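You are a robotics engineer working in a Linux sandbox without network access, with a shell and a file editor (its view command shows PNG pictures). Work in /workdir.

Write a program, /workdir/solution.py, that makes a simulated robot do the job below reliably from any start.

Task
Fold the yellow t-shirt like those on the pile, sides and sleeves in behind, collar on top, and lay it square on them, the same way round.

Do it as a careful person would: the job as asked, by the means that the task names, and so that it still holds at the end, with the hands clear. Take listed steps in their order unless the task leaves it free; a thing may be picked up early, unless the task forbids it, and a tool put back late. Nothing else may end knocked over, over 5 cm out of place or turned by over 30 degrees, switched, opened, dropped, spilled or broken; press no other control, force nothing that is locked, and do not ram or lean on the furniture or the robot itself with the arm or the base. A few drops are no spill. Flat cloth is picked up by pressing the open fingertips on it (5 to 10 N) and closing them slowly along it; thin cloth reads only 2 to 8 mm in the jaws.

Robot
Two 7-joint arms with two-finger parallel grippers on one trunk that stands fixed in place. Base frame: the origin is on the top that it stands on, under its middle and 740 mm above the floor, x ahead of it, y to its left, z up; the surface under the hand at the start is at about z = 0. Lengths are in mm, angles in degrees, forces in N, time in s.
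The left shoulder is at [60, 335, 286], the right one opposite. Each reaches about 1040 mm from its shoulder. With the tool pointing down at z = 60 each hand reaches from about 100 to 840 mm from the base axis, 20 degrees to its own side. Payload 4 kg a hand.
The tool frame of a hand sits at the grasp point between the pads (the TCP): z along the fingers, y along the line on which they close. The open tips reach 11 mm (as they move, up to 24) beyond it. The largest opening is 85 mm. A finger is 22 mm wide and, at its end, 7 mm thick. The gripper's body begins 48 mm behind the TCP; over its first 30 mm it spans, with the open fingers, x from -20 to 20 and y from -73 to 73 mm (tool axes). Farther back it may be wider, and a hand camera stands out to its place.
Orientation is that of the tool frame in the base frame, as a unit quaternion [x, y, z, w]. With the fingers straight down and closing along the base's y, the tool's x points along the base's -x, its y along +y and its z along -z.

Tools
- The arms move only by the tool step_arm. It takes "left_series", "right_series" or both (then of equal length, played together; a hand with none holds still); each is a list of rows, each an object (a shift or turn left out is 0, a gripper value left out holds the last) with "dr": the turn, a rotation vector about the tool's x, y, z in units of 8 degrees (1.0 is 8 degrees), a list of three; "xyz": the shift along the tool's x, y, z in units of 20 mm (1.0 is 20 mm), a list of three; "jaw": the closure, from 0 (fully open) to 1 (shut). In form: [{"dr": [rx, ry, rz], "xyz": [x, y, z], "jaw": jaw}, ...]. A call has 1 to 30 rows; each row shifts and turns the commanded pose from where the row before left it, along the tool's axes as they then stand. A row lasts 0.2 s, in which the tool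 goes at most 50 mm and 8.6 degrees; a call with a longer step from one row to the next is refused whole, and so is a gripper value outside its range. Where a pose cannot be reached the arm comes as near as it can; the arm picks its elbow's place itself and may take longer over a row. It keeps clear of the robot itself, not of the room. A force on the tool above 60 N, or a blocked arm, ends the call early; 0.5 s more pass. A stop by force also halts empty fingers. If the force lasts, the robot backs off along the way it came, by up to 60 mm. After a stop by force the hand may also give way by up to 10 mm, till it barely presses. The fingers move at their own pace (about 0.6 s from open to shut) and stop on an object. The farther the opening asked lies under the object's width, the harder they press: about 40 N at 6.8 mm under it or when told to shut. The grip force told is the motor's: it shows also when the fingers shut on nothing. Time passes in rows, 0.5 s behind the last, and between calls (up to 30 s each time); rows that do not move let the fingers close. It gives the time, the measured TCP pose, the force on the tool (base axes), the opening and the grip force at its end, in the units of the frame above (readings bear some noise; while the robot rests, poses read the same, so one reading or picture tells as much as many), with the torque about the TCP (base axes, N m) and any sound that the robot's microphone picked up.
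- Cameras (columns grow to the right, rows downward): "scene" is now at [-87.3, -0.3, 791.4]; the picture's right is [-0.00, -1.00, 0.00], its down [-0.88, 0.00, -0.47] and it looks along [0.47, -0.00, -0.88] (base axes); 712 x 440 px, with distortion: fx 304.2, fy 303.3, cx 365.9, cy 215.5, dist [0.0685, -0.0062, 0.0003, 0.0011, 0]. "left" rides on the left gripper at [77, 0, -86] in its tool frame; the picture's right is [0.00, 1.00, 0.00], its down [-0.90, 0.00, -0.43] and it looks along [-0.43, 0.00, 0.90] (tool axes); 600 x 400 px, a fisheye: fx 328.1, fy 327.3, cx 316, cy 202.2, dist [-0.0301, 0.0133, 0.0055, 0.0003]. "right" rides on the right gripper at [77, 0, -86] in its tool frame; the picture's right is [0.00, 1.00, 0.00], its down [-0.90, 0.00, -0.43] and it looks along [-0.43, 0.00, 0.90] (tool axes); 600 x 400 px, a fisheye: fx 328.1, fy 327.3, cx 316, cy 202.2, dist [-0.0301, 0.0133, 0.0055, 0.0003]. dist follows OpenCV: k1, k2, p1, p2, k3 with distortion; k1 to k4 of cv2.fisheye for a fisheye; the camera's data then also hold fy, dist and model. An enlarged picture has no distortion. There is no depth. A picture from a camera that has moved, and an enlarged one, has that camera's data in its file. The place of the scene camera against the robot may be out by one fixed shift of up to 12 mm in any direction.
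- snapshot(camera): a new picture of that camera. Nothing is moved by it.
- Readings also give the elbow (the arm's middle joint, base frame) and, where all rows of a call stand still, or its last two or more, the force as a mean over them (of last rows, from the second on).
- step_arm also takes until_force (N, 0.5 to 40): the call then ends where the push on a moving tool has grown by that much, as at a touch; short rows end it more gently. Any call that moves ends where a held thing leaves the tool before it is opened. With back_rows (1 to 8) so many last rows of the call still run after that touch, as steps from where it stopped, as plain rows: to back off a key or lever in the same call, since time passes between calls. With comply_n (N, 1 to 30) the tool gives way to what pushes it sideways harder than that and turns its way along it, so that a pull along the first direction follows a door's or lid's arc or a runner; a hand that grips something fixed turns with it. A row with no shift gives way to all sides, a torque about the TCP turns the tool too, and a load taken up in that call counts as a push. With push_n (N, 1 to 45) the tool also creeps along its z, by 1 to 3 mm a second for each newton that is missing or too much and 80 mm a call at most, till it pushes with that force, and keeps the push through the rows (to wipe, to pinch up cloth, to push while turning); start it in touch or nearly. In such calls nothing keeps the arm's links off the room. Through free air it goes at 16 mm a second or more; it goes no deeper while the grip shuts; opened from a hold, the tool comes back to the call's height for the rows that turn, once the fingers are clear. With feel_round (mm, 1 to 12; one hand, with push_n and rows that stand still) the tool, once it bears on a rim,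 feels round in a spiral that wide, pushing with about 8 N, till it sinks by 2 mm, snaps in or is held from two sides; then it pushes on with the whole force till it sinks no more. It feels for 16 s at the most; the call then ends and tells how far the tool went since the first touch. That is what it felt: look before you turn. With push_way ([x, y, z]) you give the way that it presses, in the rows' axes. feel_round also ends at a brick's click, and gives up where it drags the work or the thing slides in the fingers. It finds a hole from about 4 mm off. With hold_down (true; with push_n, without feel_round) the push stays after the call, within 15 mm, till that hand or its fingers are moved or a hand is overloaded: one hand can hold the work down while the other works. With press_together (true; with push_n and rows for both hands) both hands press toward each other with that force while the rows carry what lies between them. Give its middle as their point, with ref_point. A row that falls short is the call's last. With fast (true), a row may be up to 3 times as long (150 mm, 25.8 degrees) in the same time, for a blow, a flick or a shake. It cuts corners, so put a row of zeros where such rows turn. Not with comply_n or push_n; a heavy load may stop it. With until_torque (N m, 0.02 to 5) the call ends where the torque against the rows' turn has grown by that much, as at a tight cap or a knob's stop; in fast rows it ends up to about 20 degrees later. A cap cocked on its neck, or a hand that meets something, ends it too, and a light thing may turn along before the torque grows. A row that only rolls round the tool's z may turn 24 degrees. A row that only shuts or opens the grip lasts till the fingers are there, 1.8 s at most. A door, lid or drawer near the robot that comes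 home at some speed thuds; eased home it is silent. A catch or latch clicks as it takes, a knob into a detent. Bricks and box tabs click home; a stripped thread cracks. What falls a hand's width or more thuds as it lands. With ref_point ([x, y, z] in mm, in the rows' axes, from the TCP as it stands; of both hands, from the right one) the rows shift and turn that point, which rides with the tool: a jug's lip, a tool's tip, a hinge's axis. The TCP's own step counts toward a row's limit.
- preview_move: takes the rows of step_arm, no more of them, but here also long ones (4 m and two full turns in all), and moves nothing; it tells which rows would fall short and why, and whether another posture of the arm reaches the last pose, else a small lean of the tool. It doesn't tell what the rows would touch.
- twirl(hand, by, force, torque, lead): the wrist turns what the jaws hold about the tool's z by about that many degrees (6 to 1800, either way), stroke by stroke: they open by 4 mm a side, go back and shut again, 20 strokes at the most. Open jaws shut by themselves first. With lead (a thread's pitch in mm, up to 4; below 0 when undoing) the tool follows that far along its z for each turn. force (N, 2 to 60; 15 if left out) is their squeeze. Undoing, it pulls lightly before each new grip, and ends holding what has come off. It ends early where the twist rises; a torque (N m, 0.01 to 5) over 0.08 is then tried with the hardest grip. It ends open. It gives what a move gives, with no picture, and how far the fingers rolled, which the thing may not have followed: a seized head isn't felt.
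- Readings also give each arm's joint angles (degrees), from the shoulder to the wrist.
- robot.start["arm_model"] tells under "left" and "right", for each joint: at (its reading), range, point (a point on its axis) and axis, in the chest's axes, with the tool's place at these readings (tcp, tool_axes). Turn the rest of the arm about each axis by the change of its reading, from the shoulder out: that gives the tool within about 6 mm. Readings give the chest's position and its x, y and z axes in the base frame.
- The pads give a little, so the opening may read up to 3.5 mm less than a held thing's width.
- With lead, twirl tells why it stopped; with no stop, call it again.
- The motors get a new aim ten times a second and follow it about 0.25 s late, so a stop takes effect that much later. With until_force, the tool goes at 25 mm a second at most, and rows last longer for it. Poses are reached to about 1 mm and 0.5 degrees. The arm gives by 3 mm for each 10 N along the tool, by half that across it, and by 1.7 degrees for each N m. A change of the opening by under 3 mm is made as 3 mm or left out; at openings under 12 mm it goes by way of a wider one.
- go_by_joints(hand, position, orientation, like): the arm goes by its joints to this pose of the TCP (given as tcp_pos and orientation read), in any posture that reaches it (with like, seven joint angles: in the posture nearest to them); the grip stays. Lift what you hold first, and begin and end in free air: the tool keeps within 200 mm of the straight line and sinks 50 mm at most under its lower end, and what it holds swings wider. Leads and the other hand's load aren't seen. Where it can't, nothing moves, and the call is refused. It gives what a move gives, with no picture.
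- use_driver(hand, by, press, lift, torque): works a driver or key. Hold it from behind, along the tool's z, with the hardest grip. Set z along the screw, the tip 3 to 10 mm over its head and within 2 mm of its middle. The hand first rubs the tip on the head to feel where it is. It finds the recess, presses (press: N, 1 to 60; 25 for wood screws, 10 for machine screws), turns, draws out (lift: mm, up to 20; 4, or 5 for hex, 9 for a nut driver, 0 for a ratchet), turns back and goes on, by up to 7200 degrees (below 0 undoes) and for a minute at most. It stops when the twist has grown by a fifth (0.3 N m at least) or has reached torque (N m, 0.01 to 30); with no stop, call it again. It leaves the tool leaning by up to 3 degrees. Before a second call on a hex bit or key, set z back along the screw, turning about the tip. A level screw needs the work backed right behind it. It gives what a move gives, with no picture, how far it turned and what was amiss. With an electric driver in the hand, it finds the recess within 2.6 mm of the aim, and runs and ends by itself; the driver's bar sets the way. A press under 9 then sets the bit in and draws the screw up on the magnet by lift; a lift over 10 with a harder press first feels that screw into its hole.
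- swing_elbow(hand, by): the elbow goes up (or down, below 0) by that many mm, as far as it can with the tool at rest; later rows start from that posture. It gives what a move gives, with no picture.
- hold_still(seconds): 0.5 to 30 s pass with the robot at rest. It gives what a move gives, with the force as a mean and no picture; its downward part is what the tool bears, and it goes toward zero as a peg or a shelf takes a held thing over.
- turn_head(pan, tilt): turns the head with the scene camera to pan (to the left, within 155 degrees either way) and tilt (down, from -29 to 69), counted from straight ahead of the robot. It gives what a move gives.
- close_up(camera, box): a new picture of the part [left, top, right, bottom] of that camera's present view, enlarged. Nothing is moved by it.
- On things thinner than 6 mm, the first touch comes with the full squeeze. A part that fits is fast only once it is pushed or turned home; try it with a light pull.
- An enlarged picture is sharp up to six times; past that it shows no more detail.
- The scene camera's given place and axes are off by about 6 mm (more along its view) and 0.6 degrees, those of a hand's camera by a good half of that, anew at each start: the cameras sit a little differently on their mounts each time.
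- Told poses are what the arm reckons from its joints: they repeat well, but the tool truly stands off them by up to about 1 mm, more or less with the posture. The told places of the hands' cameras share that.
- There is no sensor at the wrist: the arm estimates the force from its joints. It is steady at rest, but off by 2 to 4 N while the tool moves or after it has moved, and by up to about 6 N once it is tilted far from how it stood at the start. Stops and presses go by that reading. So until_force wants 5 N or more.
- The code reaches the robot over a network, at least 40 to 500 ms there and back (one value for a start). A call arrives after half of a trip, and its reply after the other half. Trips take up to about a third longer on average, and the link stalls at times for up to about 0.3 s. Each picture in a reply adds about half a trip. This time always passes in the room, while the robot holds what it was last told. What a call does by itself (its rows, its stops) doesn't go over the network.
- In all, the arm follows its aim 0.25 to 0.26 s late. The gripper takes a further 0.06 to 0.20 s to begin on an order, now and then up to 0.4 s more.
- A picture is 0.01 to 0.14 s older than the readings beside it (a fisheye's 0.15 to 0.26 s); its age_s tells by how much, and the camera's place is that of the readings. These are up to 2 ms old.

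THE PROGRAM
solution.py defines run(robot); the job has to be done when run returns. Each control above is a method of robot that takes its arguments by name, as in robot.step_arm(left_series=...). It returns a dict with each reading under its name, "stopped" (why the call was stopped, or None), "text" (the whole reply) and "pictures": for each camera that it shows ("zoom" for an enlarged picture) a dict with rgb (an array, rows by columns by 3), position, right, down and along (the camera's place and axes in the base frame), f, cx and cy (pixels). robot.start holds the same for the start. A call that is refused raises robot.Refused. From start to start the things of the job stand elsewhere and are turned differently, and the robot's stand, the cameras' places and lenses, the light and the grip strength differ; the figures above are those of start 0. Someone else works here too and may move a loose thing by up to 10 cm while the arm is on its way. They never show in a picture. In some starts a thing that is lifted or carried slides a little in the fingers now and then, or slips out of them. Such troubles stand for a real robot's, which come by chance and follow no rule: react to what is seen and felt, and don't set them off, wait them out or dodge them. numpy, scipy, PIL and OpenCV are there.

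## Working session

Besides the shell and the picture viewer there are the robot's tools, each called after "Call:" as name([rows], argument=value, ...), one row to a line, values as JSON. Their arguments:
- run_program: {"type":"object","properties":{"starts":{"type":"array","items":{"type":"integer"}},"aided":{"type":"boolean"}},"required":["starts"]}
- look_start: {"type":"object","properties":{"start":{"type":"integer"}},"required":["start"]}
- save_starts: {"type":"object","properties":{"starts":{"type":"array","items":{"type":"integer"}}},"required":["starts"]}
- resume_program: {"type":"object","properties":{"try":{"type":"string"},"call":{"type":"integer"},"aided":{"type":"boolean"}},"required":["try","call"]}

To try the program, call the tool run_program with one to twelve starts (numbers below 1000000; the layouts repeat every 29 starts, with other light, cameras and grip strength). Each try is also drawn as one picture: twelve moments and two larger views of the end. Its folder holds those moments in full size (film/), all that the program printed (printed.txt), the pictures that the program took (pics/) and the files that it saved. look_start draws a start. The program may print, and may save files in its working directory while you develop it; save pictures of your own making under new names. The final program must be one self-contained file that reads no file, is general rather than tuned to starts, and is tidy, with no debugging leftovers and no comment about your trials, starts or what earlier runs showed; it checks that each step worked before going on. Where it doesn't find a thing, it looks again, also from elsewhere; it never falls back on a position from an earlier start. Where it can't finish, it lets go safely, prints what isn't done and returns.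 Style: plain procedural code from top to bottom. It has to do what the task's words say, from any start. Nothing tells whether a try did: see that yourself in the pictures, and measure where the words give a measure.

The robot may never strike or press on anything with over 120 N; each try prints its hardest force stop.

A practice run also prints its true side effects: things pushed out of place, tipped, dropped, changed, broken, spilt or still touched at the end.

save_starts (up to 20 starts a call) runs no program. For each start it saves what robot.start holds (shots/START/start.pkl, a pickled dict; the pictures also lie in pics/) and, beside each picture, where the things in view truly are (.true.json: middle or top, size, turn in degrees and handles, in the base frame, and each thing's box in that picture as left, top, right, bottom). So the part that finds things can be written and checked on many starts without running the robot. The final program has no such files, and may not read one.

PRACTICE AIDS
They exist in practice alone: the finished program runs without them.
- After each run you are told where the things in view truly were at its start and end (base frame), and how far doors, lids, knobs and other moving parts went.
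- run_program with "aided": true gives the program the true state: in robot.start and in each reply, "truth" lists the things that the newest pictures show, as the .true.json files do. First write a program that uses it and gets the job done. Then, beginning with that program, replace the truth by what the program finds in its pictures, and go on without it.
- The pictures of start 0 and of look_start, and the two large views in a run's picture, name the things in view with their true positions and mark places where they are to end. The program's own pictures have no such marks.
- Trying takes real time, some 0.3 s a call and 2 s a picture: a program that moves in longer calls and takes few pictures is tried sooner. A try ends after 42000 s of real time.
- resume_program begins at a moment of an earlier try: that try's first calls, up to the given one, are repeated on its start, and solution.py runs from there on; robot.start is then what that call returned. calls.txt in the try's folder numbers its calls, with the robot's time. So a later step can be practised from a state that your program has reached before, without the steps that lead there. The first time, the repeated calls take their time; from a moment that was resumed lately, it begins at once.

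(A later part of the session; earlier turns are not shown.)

View /workdir/v/a.jpg

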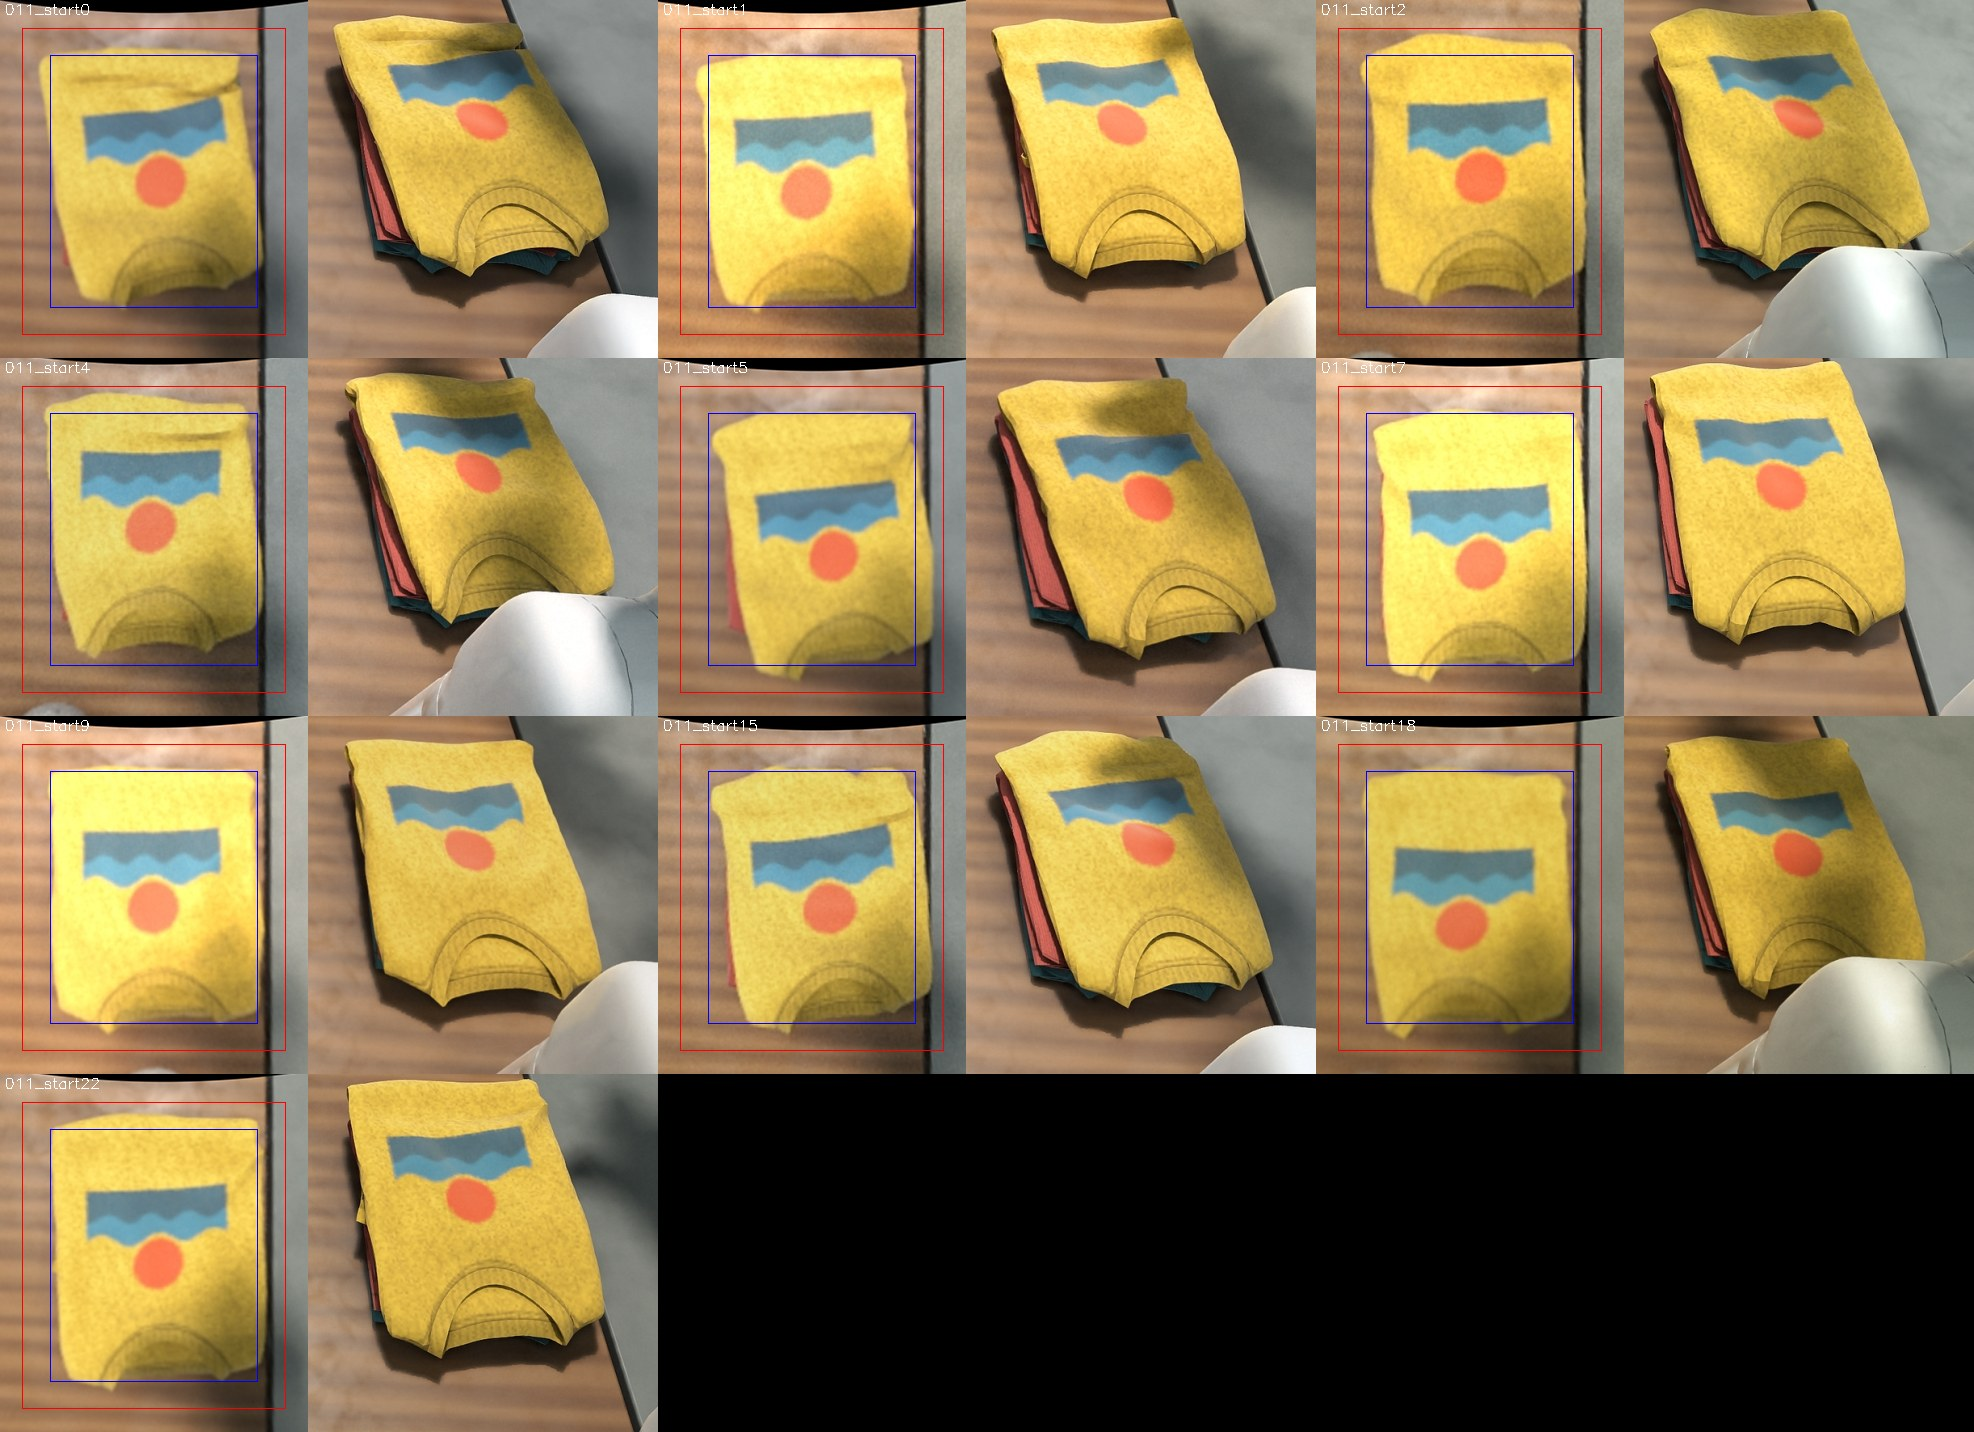

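```bash
cd /workdir && ls && cat motion.py
```

```text
base.py
base_009.py
base_old.py
crop.py
exp.py
exp_009.py
exp_old.py
fake.py
fake2.py
fin.py
lg.sh
mk.sh
mont.py
motion.py
old010
pics
rowsof.py
runs
shots
sight.py
solution.py
start0
starts.py
steps.py
t1.py
t2.py
t3.py
t4.py
t5.py
tools.py
v
vis.py
import time
import numpy as np
import cv2
from scipy.spatial.transform import Rotation as Rot

S = {}
DOWN = Rot.from_quat([0, 1, 0, 0])
SIDE = {'left': 1, 'right': -1}
HANDS = ('left', 'right')
UPPER, FORE, HAND, TIP = 421.0, 314.0, 310.0, 24.0
UP = np.array([0, 0, 1, 0, 0, 0.0])
# Balls (x, y, z, radius) in the tool's axes that enclose fingers, knuckles, palm, camera and wrist.
HAND_BALLS = np.array([[0, 18, 0, 22], [0, -18, 0, 22], [0, 46, -62, 24], [0, -46, -62, 24], [0, 0, -110, 45],
                       [68, 0, -90, 28], [0, 0, -170, 46], [0, 0, -240, 48], [0, 0, -HAND, 54.0]])
RADII = np.r_[HAND_BALLS[:, 3], [50] * 4]
POSTS = np.array([[0, 0, 55], [60, 335, 60], [60, -335, 60.0]])


class Trouble(Exception):
    """A step did not work."""


class Missed(Trouble):
    """The cloth was not picked up, so that the same step may be tried again."""


def log(*a):
    with open('log.txt', 'a') as f, np.printoptions(precision=1, suppress=True, linewidth=200):
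        print(*a, file=f)


def show(tag):
    r = S['last']
    log(f"[{tag}] t={r['t']} real={time.time()-S['t0']:.0f} stop={(r['stopped'] or '')[:60]}")
    for h in HANDS:
        log('    ', h, S[h].round().astype(int).tolist(), 'F', r[h + '_wrist_force'], 'gap', r[h + '_finger_gap'], 'elb', np.round(r[h + '_elbow']).astype(int).tolist(), 'J', np.round(r[h + '_joint angles']).astype(int).tolist())


def truth(r):
    for th in r.get('truth', []) or []:
        log('     T', th['name'][:12], {k: th[k] for k in th if k not in ('name', 'box', 'size', 'tilt')})


def unit(v):
    v = np.asarray(v, float)
    return v / np.maximum(np.linalg.norm(v, axis=-1, keepdims=True), 1e-9)


def norm(v):
    return np.linalg.norm(v, axis=-1)


def wrap(a):
    return (a + 180) % 360 - 180


def bearing(v):
    return np.degrees(np.arctan2(v[1], v[0]))


def heading(a):
    return np.stack([np.cos(np.radians(a)), np.sin(np.radians(a))], -1)


def left_of(v):
    return np.array([-v[1], v[0]])


def other(hand):
    return HANDS[1 - HANDS.index(hand)]


def call(name, **kw):
    S['last'] = getattr(S['robot'], name)(**kw)
    return S['last']


def pose(hand):
    r = S['last']
    return np.array(r[hand + '_tcp_pos'], float), Rot.from_quat(r[hand + '_orientation'])


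# An aim is [x, y, z, yaw, lean_x, lean_y]: yaw is the bearing of the camera's side, the lean swings the tips that way.
def rotation(a):
    a = np.radians(a)
    zero = 0 * a[..., 0]
    lean = Rot.from_rotvec(np.stack([a[..., 5], -a[..., 4], zero], -1))
    return lean * Rot.from_rotvec(np.stack([zero, zero, a[..., 3] + np.pi], -1)) * DOWN


def tool_axis(aims):
    t = np.radians(norm(aims[..., 4:]))[..., None]
    return np.concatenate([unit(aims[..., 4:]) * np.sin(t), -np.cos(t)], -1)


def tips(a):
    return a[:3] + TIP * tool_axis(a)


def sync(hand):
    """Takes the hand's measured pose as its aim."""
    p, r = pose(hand)
    z = r.apply([0, 0, 1.0])
    lean = unit(z[:2]) * np.degrees(np.arccos(np.clip(-z[2], -1, 1)))
    yaw = bearing((Rot.from_rotvec(np.radians([lean[1], -lean[0], 0])).inv() * r).apply([1.0, 0, 0]))
    mid = S[hand][3] if hand in S else 0
    S[hand] = np.array([*p, wrap(yaw - mid) + mid, *lean])


def arm(hand, aims):
    """Tool axis, wrist and elbow (held high), the last two counted from the shoulder."""
    axis = tool_axis(aims)
    wrist = aims[:, :3] - HAND * axis - [60, 335 * SIDE[hand], 286]
    d, e = norm(wrist)[:, None], unit(wrist)
    a = np.clip((UPPER ** 2 - FORE ** 2 + d ** 2) / (2 * d), -UPPER, UPPER)
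    return axis, wrist, e * a + unit([0, 0, 1.0] - e * e[:, 2:]) * np.sqrt(UPPER ** 2 - a ** 2)


def strain(hand, aims):
    """By how much each aim lies outside what the arm reaches with ease."""
    axis, wrist, elbow = arm(hand, aims)
    bend = np.degrees(np.arccos(np.clip(np.sum((wrist - elbow) * axis, axis=1) / FORE, -1, 1)))
    d = norm(wrist)
    ahead = np.clip(-SIDE[hand] * wrist[:, 1] - 215, 65, 110)
    over = [272 - d, d - 690, 4 * (bend - 105), ahead - wrist[:, 0], (wrist[:, 1] - 5) * (hand == 'left')]
    return np.maximum(0, over).sum(0)


def balls(hand, aims):
    c = aims[:, None, :3] + HAND_BALLS[:, :3] @ rotation(aims).as_matrix().transpose(0, 2, 1)
    _, wrist, elbow = arm(hand, aims)
    return np.concatenate([c, c[:, -1:] + (elbow - wrist)[:, None] * np.linspace(.25, 1, 4)[:, None]], 1)


def room(a, b):
    """Free space between two arms' balls."""
    return (norm(a[..., :, None, :] - b[..., None, :, :]) - RADII[:, None] - RADII).min((-1, -2))


def post_room(c):
    """Free space between a hand and the robot's mast and arm bases."""
    return (norm(c[:, :9, None, :2] - POSTS[:, :2]) - RADII[:9, None] - POSTS[:, 2]).min((1, 2))


def path_room(aims):
    return room(*(balls(h, np.array(aims.get(h, [S[h]]))) for h in HANDS)).min()


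def aim(hand, p, yaw=None, lean=(0, 0), at_tips=False):
    """The aim at this point that leans as nearly as asked as the arm's reach allows."""
    g = np.arange(-70, 71, 2.0)
    extra = np.stack(np.meshgrid(g, g), -1).reshape(-1, 2)
    aims = np.tile(np.array([*p, S[hand][3] if yaw is None else yaw, *lean], float), (len(extra), 1))
    aims[:, 4:] += extra
    if at_tips:
        aims[:, :3] -= TIP * tool_axis(aims)
    return aims[np.argmin(norm(extra) + 2 * strain(hand, aims))]


def course(hands, place, stages):
    """Goals for place(hand, stage) = (fingertips, yaw, lean); the hands lean apart where they would come too close."""
    goals = {h: [] for h in hands}
    for stage in stages:
        wish = {h: place(h, stage) for h in hands}
        middle = np.mean([w[0][:2] for w in wish.values()], 0)
        for apart in range(0, 31, 3):
            aims = {h: aim(h, p, yaw, lean + apart * unit(middle - p[:2]), True) for h, (p, yaw, lean) in wish.items()}
            if len(aims) == 1 or path_room({h: [a] for h, a in aims.items()}) > 20:
                break
        for h in hands:
            goals[h].append(aims[h])
    return goals


def line(goals, start=None, step=48.0, turn=8.2):
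    """Rows of aims that lead each hand through its goals."""
    cur = {h: (start or S)[h] for h in goals}
    out = {h: [] for h in goals}
    for k in range(len(next(iter(goals.values())))):
        d = {h: goals[h][k] - cur[h] for h in goals}
        n = max(1, int(np.ceil(max(max(norm(v[:3]) / step, norm(v[3:]) / turn) for v in d.values()))))
        for h in goals:
            out[h] += [cur[h] + d[h] * i / n for i in range(1, n + 1)]
            cur[h] = goals[h][k]
    return out


def play(aims, gaps=None, strict=True):
    """Runs rows of aims; gaps gives the jaws' opening from a row on."""
    if path_room(aims) < 10: log('  TIGHT', round(path_room(aims)))
    for h in aims:
        if strain(h, np.array(aims[h])).max() > 15: log('  STRAIN', h, strain(h, np.array(aims[h])).max().round())
        if post_room(balls(h, np.array(aims[h]))).min() < 0: log('  POST', h, post_room(balls(h, np.array(aims[h]))).min().round())
    for i in range(0, len(next(iter(aims.values()))), 30):
        series = {}
        for h in aims:
            rows = series[h + '_series'] = []
            for k, a in enumerate(aims[h][i:i + 30], i):
                back = rotation(S[h]).inv()
                rows.append({'xyz': (back.apply(a[:3] - S[h][:3]) / 20).tolist(),
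                             'dr': (np.degrees((back * rotation(a)).as_rotvec()) / 8).tolist()})
                if gaps and k in gaps:
                    rows[-1]['jaw'] = float(np.clip(1 - gaps[k] / 85, 0, 1))
                S[h] = a.copy()
        stopped = call('step_arm', **series)['stopped']
        short = max(norm(pose(h)[0] - S[h][:3]) for h in aims)
        askew = max(np.degrees((pose(h)[1].inv() * rotation(S[h])).magnitude()) for h in aims)
        if stopped or short > 8 or askew > 4:
            log('  OFF', round(short), round(askew), stopped, S['last']['text'][:400].replace('\n', ' | '))
            for h in aims:
                sync(h)
            if strict and (stopped or short > 25):
                raise Trouble(stopped or 'a hand fell short of its aim')
            if stopped:
                return


def move(goals, gap=None, step=48.0, strict=True):
    play(line(goals, step=step), None if gap is None else {0: gap}, strict)


def travel(goals, gap=None):
    """Both hands go together where they stay clear of each other, else one after the other."""
    paths = line({h: [a] for h, a in goals.items()})
    if len(goals) == 2 and path_room(paths) < 10:
        first = max(HANDS, key=lambda h: min(path_room({h: paths[h]}), path_room({**paths, h: [goals[h]]})))
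        move({first: [goals[first]]}, gap)
    move({h: [a] for h, a in goals.items()}, gap)


def raise_elbows(hands):
    for h in hands:
        low = arm(h, S[h][None])[2][0, 2] + 286 - S['last'][h + '_elbow'][2]
        if low > 18:
            log('  elbow', h, S['last'][h + '_elbow'], round(low))
            try:
                call('swing_elbow', hand=h, by=float(low))
            except S['robot'].Refused as e:
                log('  refused', e)
            log('  elbow now', S['last'][h + '_elbow'], S['last']['t'], pose(h)[0] - S[h][:3])


def park(hands):
    """Takes the hands out of the scene camera's view, each arm in its usual posture."""
    goals = {h: aim(h, [470, 270 if h == 'left' else -400, 260], 0) for h in hands}
    for h in sorted(hands, key=lambda h: -path_room(line({h: [goals[h]]}))):
        try:
            call('go_by_joints', hand=h, position=goals[h][:3].tolist(), orientation=rotation(goals[h]).as_quat().tolist(),
                 like=[5, 10, 0, 105, 0, 60, 0])
            if S['last']['stopped'] or norm(pose(h)[0] - goals[h][:3]) > 5: log('  PARK OFF', h, S['last']['text'][:300])
            S[h] = goals[h]
            sync(h)
        except S['robot'].Refused as e:
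            log('  PARK REFUSED', h, e)
            move({h: [aim(h, [max(S[h][0], 430), S[h][1], 200]), goals[h]]})
            raise_elbows([h])


def tip_reach(gap):
    """How far the fingertips reach beyond the TCP at this opening."""
    return TIP - 57.15 * (1 - np.sqrt(1 - (gap / 114.3 - 0.0924) ** 2))


def plan_pinch(grips, slack=40):
    """grips: hand -> (spot, bearing across the jaws' line, turn that follows). Gives the aims and how awkward they are."""
    options = {}
    for h, (spot, across, then) in grips.items():
        k, off, lean = (g.ravel() for g in np.meshgrid(np.arange(-3, 4), np.linspace(-slack, slack, 9), np.arange(-45, 46, 5.0)))
        yaw, mid = across + 180 * k + off, -40 * SIDE[h]
        aims = np.column_stack([np.tile([*spot, 25], (len(k), 1)), yaw, heading(across + off) * lean[:, None]])
        cost = abs(off) + 0.5 * abs(lean) + 0.025 * lean ** 2 + 0.12 * abs(yaw - S[h][3])
        cost += 2 * strain(h, aims) + 2 * strain(h, aims + 80 * UP)
        cost += 3 * np.maximum(0, np.maximum(abs(yaw - mid), abs(yaw + then - mid)) - 135)
        cost += 0.25 * np.maximum(0, SIDE[h] * (yaw + then)) + 4 * np.maximum(0, 10 - post_room(balls(h, aims)))
        best = np.argsort(cost)[:250]
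        options[h] = aims[best], cost[best]
    (la, lc), (ra, rc) = (options.get(h, (S[h][None], np.zeros(1))) for h in HANDS)
    cost = lc[:, None] + rc + 6 * np.maximum(0, 25 - room(balls('left', la)[:, None], balls('right', ra)[None]))
    i, j = np.unravel_index(np.argmin(cost), cost.shape)
    return {h: a for h, a in zip(HANDS, (la[i], ra[j])) if h in grips}, cost[i, j]
```

```bash
cd /workdir && cat sight.py
```

```text
# One half of the flat shirt's outline: (across from the middle, along from the hem).
HALF = np.array([[157, 0], [160, 246], [200, 235], [254, 320], [144, 389], [69, 423], [54, 437], [25, 427.0]])
X1, Y1 = 700, 650


def project(p, P):
    """Pixels at which the picture p shows the points P."""
    d = np.asarray(P, float) - p['position']
    z = np.maximum(d @ p['along'], 1e-3)
    x, y, k = d @ p['right'] / z, d @ p['down'] / z, p.get('dist')
    if p.get('model') == 'fisheye':
        r = np.maximum(np.hypot(x, y), 1e-9)
        t = np.arctan(r)
        s = t * (1 + k[0] * t ** 2 + k[1] * t ** 4 + k[2] * t ** 6 + k[3] * t ** 8) / r
        x, y = x * s, y * s
    elif k is not None:
        r2 = np.minimum(x * x + y * y, 4)
        s = 1 + k[0] * r2 + k[1] * r2 ** 2 + k[4] * r2 ** 3
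        x, y = x * s + 2 * k[2] * x * y + k[3] * (r2 + 2 * x * x), y * s + k[2] * (r2 + 2 * y * y) + 2 * k[3] * x * y
    return np.stack([p['cx'] + p['f'] * x, p['cy'] + p.get('fy', p['f']) * y], -1)


def colours(p, X, Y, Z):
    uv = project(p, np.stack(np.broadcast_arrays(X, Y, Z), -1)).astype(np.float32)
    return cv2.remap(p['rgb'], uv[..., 0], uv[..., 1], cv2.INTER_LINEAR)


def top_view(p, z=4.0):
    """The level z as seen from straight above, a pixel to the millimetre."""
    return colours(p, X1 - np.arange(750.)[:, None], Y1 - np.arange(1300.), z)


def sample(image, P):
    P = np.asarray(P, np.float32)
    return cv2.remap(image, Y1 - P[..., 1], X1 - P[..., 0], cv2.INTER_LINEAR)


def is_yellow(rgb):
    hue, sat, val = cv2.cvtColor(cv2.GaussianBlur(rgb, (0, 0), 1.0), cv2.COLOR_RGB2HSV).astype(int).transpose(2, 0, 1)
    return (hue >= 20) & (hue <= 36) & (sat > np.where((val > 225) & (hue > 22), 80, 140)) & (val > 40)


def chroma(rgb):
    c = np.log(cv2.GaussianBlur(rgb, (0, 0), 1.5) + np.float32(8))
    return c[..., ::2] - c[..., 1:2]


def largest(mask, k=5):
    mask = cv2.morphologyEx(mask.astype(np.uint8), cv2.MORPH_OPEN, np.ones((k, k), np.uint8))
    n, labels, stats, _ = cv2.connectedComponentsWithStats(mask)
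    return (labels == 1 + np.argmax(stats[1:, 4])).astype(np.uint8) if n > 1 else mask


def filled(mask):
    contours = cv2.findContours(mask, cv2.RETR_EXTERNAL, cv2.CHAIN_APPROX_NONE)[0]
    return cv2.drawContours(np.zeros_like(mask), contours, -1, 1, -1)


def points(mask):
    r, c = np.nonzero(mask)
    return np.stack([X1 - r, Y1 - c], 1).astype(float)


def outline(mask):
    """The border's points, with the shape on their left."""
    c = max(cv2.findContours(mask, cv2.RETR_EXTERNAL, cv2.CHAIN_APPROX_NONE)[0], key=len)[:, 0]
    return np.stack([X1 - c[:, 1], Y1 - c[:, 0]], 1).astype(float)


def table_edge(p):
    """x of the table's far edge."""
    view = top_view(p, 0)[:X1 - 330, Y1 - 250:Y1 + 180]
    rows = np.nanmedian(np.where(is_yellow(view)[..., None], np.nan, chroma(view)), axis=1)
    return X1 - 4 - np.nanargmax(norm(rows[8:] - rows[:-8]))


def frame(pts, axis, span):
    """Measures a shape that lies roughly along axis, by the first span mm of its sides."""
    for _ in range(3):
        u, v = pts @ left_of(axis), pts @ axis
        rows = np.percentile(v, 1) + np.arange(25, min(span, np.ptp(v) - 20), 8)
        sides = np.array([np.percentile(u[abs(v - r) < 3], [0.5, 99.5]) for r in rows])
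        mid, half = sides.mean(1), len(rows) // 2
        slope = np.median((mid[-half:] - mid[:half]) / (rows[-half:] - rows[:half]))
        centre, width = np.median(mid), np.median(np.diff(sides))
        near = np.median([v[abs(u - centre - c * width) < 3].min() for c in np.linspace(-.35, .35, 9)])
        origin = near * axis + centre * left_of(axis)
        axis = unit(axis + slope * left_of(axis))
    return {'origin': origin, 'axis': axis, 'width': width, 'length': np.percentile(v, 99.9) - near}


def local(f, pts):
    """(to the left, along) in a measured shape's own axes."""
    return (pts - f['origin']) @ np.array([left_of(f['axis']), f['axis']]).T


def world(f, uv):
    return f['origin'] + np.asarray(uv, float) @ np.array([left_of(f['axis']), f['axis']])


def border(uv, axis, at, half=6):
    """Where a shape begins and ends along one of its own axes, in a band at this place on the other."""
    band = uv[abs(uv[:, 1 - axis] - at) <= half, axis]
    if len(band) < 100:
        raise Trouble('the shirt has not the shape that it should have')
    return np.percentile(band, [0.7, 99.3])


def find_pile(p, z=36.0):
    """The pile's top shirt: the largest even patch of colour that is neither table, grey nor yellow. Measured from its folded end."""
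    view = top_view(p, z)
    c, free = chroma(view), ~is_yellow(view) & (view.max(2) > 45)
    free[:int(X1 - S['edge'] - 10)] = free[X1 - 120:] = False
    free &= norm(c) > 0.3
    if free.sum() < 20000:
        return None
    rims = c[free & (norm(c - np.median(c[free], 0)) < 0.12)]
    wood = S.setdefault('wood', np.median(rims, 0))
    patch = largest(free & (norm(c - wood) > 0.3), 25)
    if patch.sum() < 15000:
        return None
    top = np.median(c[patch > 0], 0)
    pts = points(filled(largest(free & (norm(c - top) < 0.5 * norm(top - wood)), 7)))
    pile = frame(pts, np.array([-1.0, 0]), 180)
    return pile if len(pts) > 0.85 * pile['width'] * pile['length'] and 150 < pile['width'] < pile['length'] else None


def straight_edges(mask):
    """The long straight runs of the outline."""
    o = outline(mask)
    n, runs = len(o), []
    free = np.ones(n, bool)
    while len(runs) < 5:
        found = []
        for i in range(0, n, 8):
            for j in ((i + 70) % n, (i + 130) % n):
                if free[i] and free[j]:
                    on = np.roll((abs((o - o[i]) @ left_of(unit(o[j] - o[i]))) < 6) & free, -i)
                    found.append((i + np.arange(-np.argmin(on[::-1]), max(1, np.argmin(on)))) % n)
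        run = max(found, key=lambda r: norm(o[r[0]] - o[r[-1]]), default=[0])
        if norm(o[run[0]] - o[run[-1]]) < 150:
            break
        free[run] = False
        runs.append(o[run])
    return runs


def stitching(view, run):
    """How much darker, in per cent, a seam is that runs just inside this edge."""
    smooth = cv2.blur(run, (1, 21))
    across = sample(view[..., :2].sum(2, dtype=np.float32), smooth[:, None] + np.arange(7, 32)[:, None] * left_of(unit(run[-1] - run[0])))
    parts = np.array([part.mean(0) / part.mean() for part in np.array_split(across, len(run) // 35)])
    return 100 * np.median((np.minimum(parts[:, :-10], parts[:, 10:]) - parts[:, 5:-5]).max(1))


def farthest(pts, way):
    s = pts @ unit(way)
    return pts[s > s.max() - 2].mean(0)


def corner(pts, point, inset=16):
    """Where to pinch a corner, and the way into the cloth from there."""
    inward = unit(pts[norm(pts - point) < 45].mean(0) - point)
    return point + inward * inset, inward


def find_hem(shirt, expected=None):
    """The hem's two ends, with the cloth on the left of the way from the first to the second."""
    runs = straight_edges(shirt['mask'])
    scores = [stitching(shirt['view'], r) + 5 * (expected is not None and norm(r.mean(0) - expected) < 80) for r in runs]
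    log('  edges', [(r[0].tolist(), r[-1].tolist(), round(float(s), 1)) for r, s in zip(runs, scores)])
    if max(scores, default=0) < 5:
        return None
    run, pts = runs[np.argmax(scores)], shirt['points']
    way = unit(run[-1] - run[0])
    return [farthest(pts[norm(pts - end) < 75], sign * way - left_of(way)) for end, sign in ((run[0], -1), (run[-1], 1))]


def register(p, spot, z, spread=40.0, reach=42):
    """By how much a hand's camera sees the cloth round this spot shifted against the scene camera, and how well the two agree."""
    def patch(picture, half):
        g = half - np.arange(2. * half)
        return colours(picture, spot[0] + g[:, None], spot[1] + g, z)
    half = int(2.25 * spread)
    near, g = patch(p, half), np.arange(-half, half)
    weight = np.exp(-(g[:, None] ** 2 + g ** 2) / (2 * spread ** 2))
    weight *= cv2.erode((cv2.GaussianBlur(near, (0, 0), 1.5).max(2) > 60).astype(np.uint8), np.ones((7, 7), np.uint8))
    seen = (2.0 * is_yellow(near) - 1) * weight / max(weight.sum(), 1)
    wide = 2.0 * is_yellow(patch(S['picture'], half + reach)) - 1
    score = cv2.matchTemplate(wide.astype(np.float32), seen.astype(np.float32), cv2.TM_CCORR)
    g = np.arange(-reach, reach + 1)
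    i, j = np.unravel_index(np.argmax(score - 2e-5 * (g[:, None] ** 2 + g ** 2)), score.shape)
    return np.array([g[i], g[j]], float), score[i, j]


def see_shirt(p, z=4.0):
    view = top_view(p, z)
    cloth = largest(is_yellow(view))
    mask = filled(cloth)
    c = chroma(view)
    return {'view': view, 'mask': mask, 'points': points(mask), 'face up': np.sum((mask > cloth) & (c[..., 1] > c[..., 0] + 0.1)) > 250}


def has_moved(p):
    """Whether this picture shows cloth where there was none at the last look."""
    was = cv2.dilate(is_yellow(top_view(S['picture'])).astype(np.uint8), np.ones((17, 17), np.uint8))
    seen = top_view(S['picture']).max(2) > 0
    n = largest(is_yellow(top_view({**p, 'position': S['picture']['position']})) & (was == 0) & seen).sum()
    log('  new cloth', n)
    return n > 600
```

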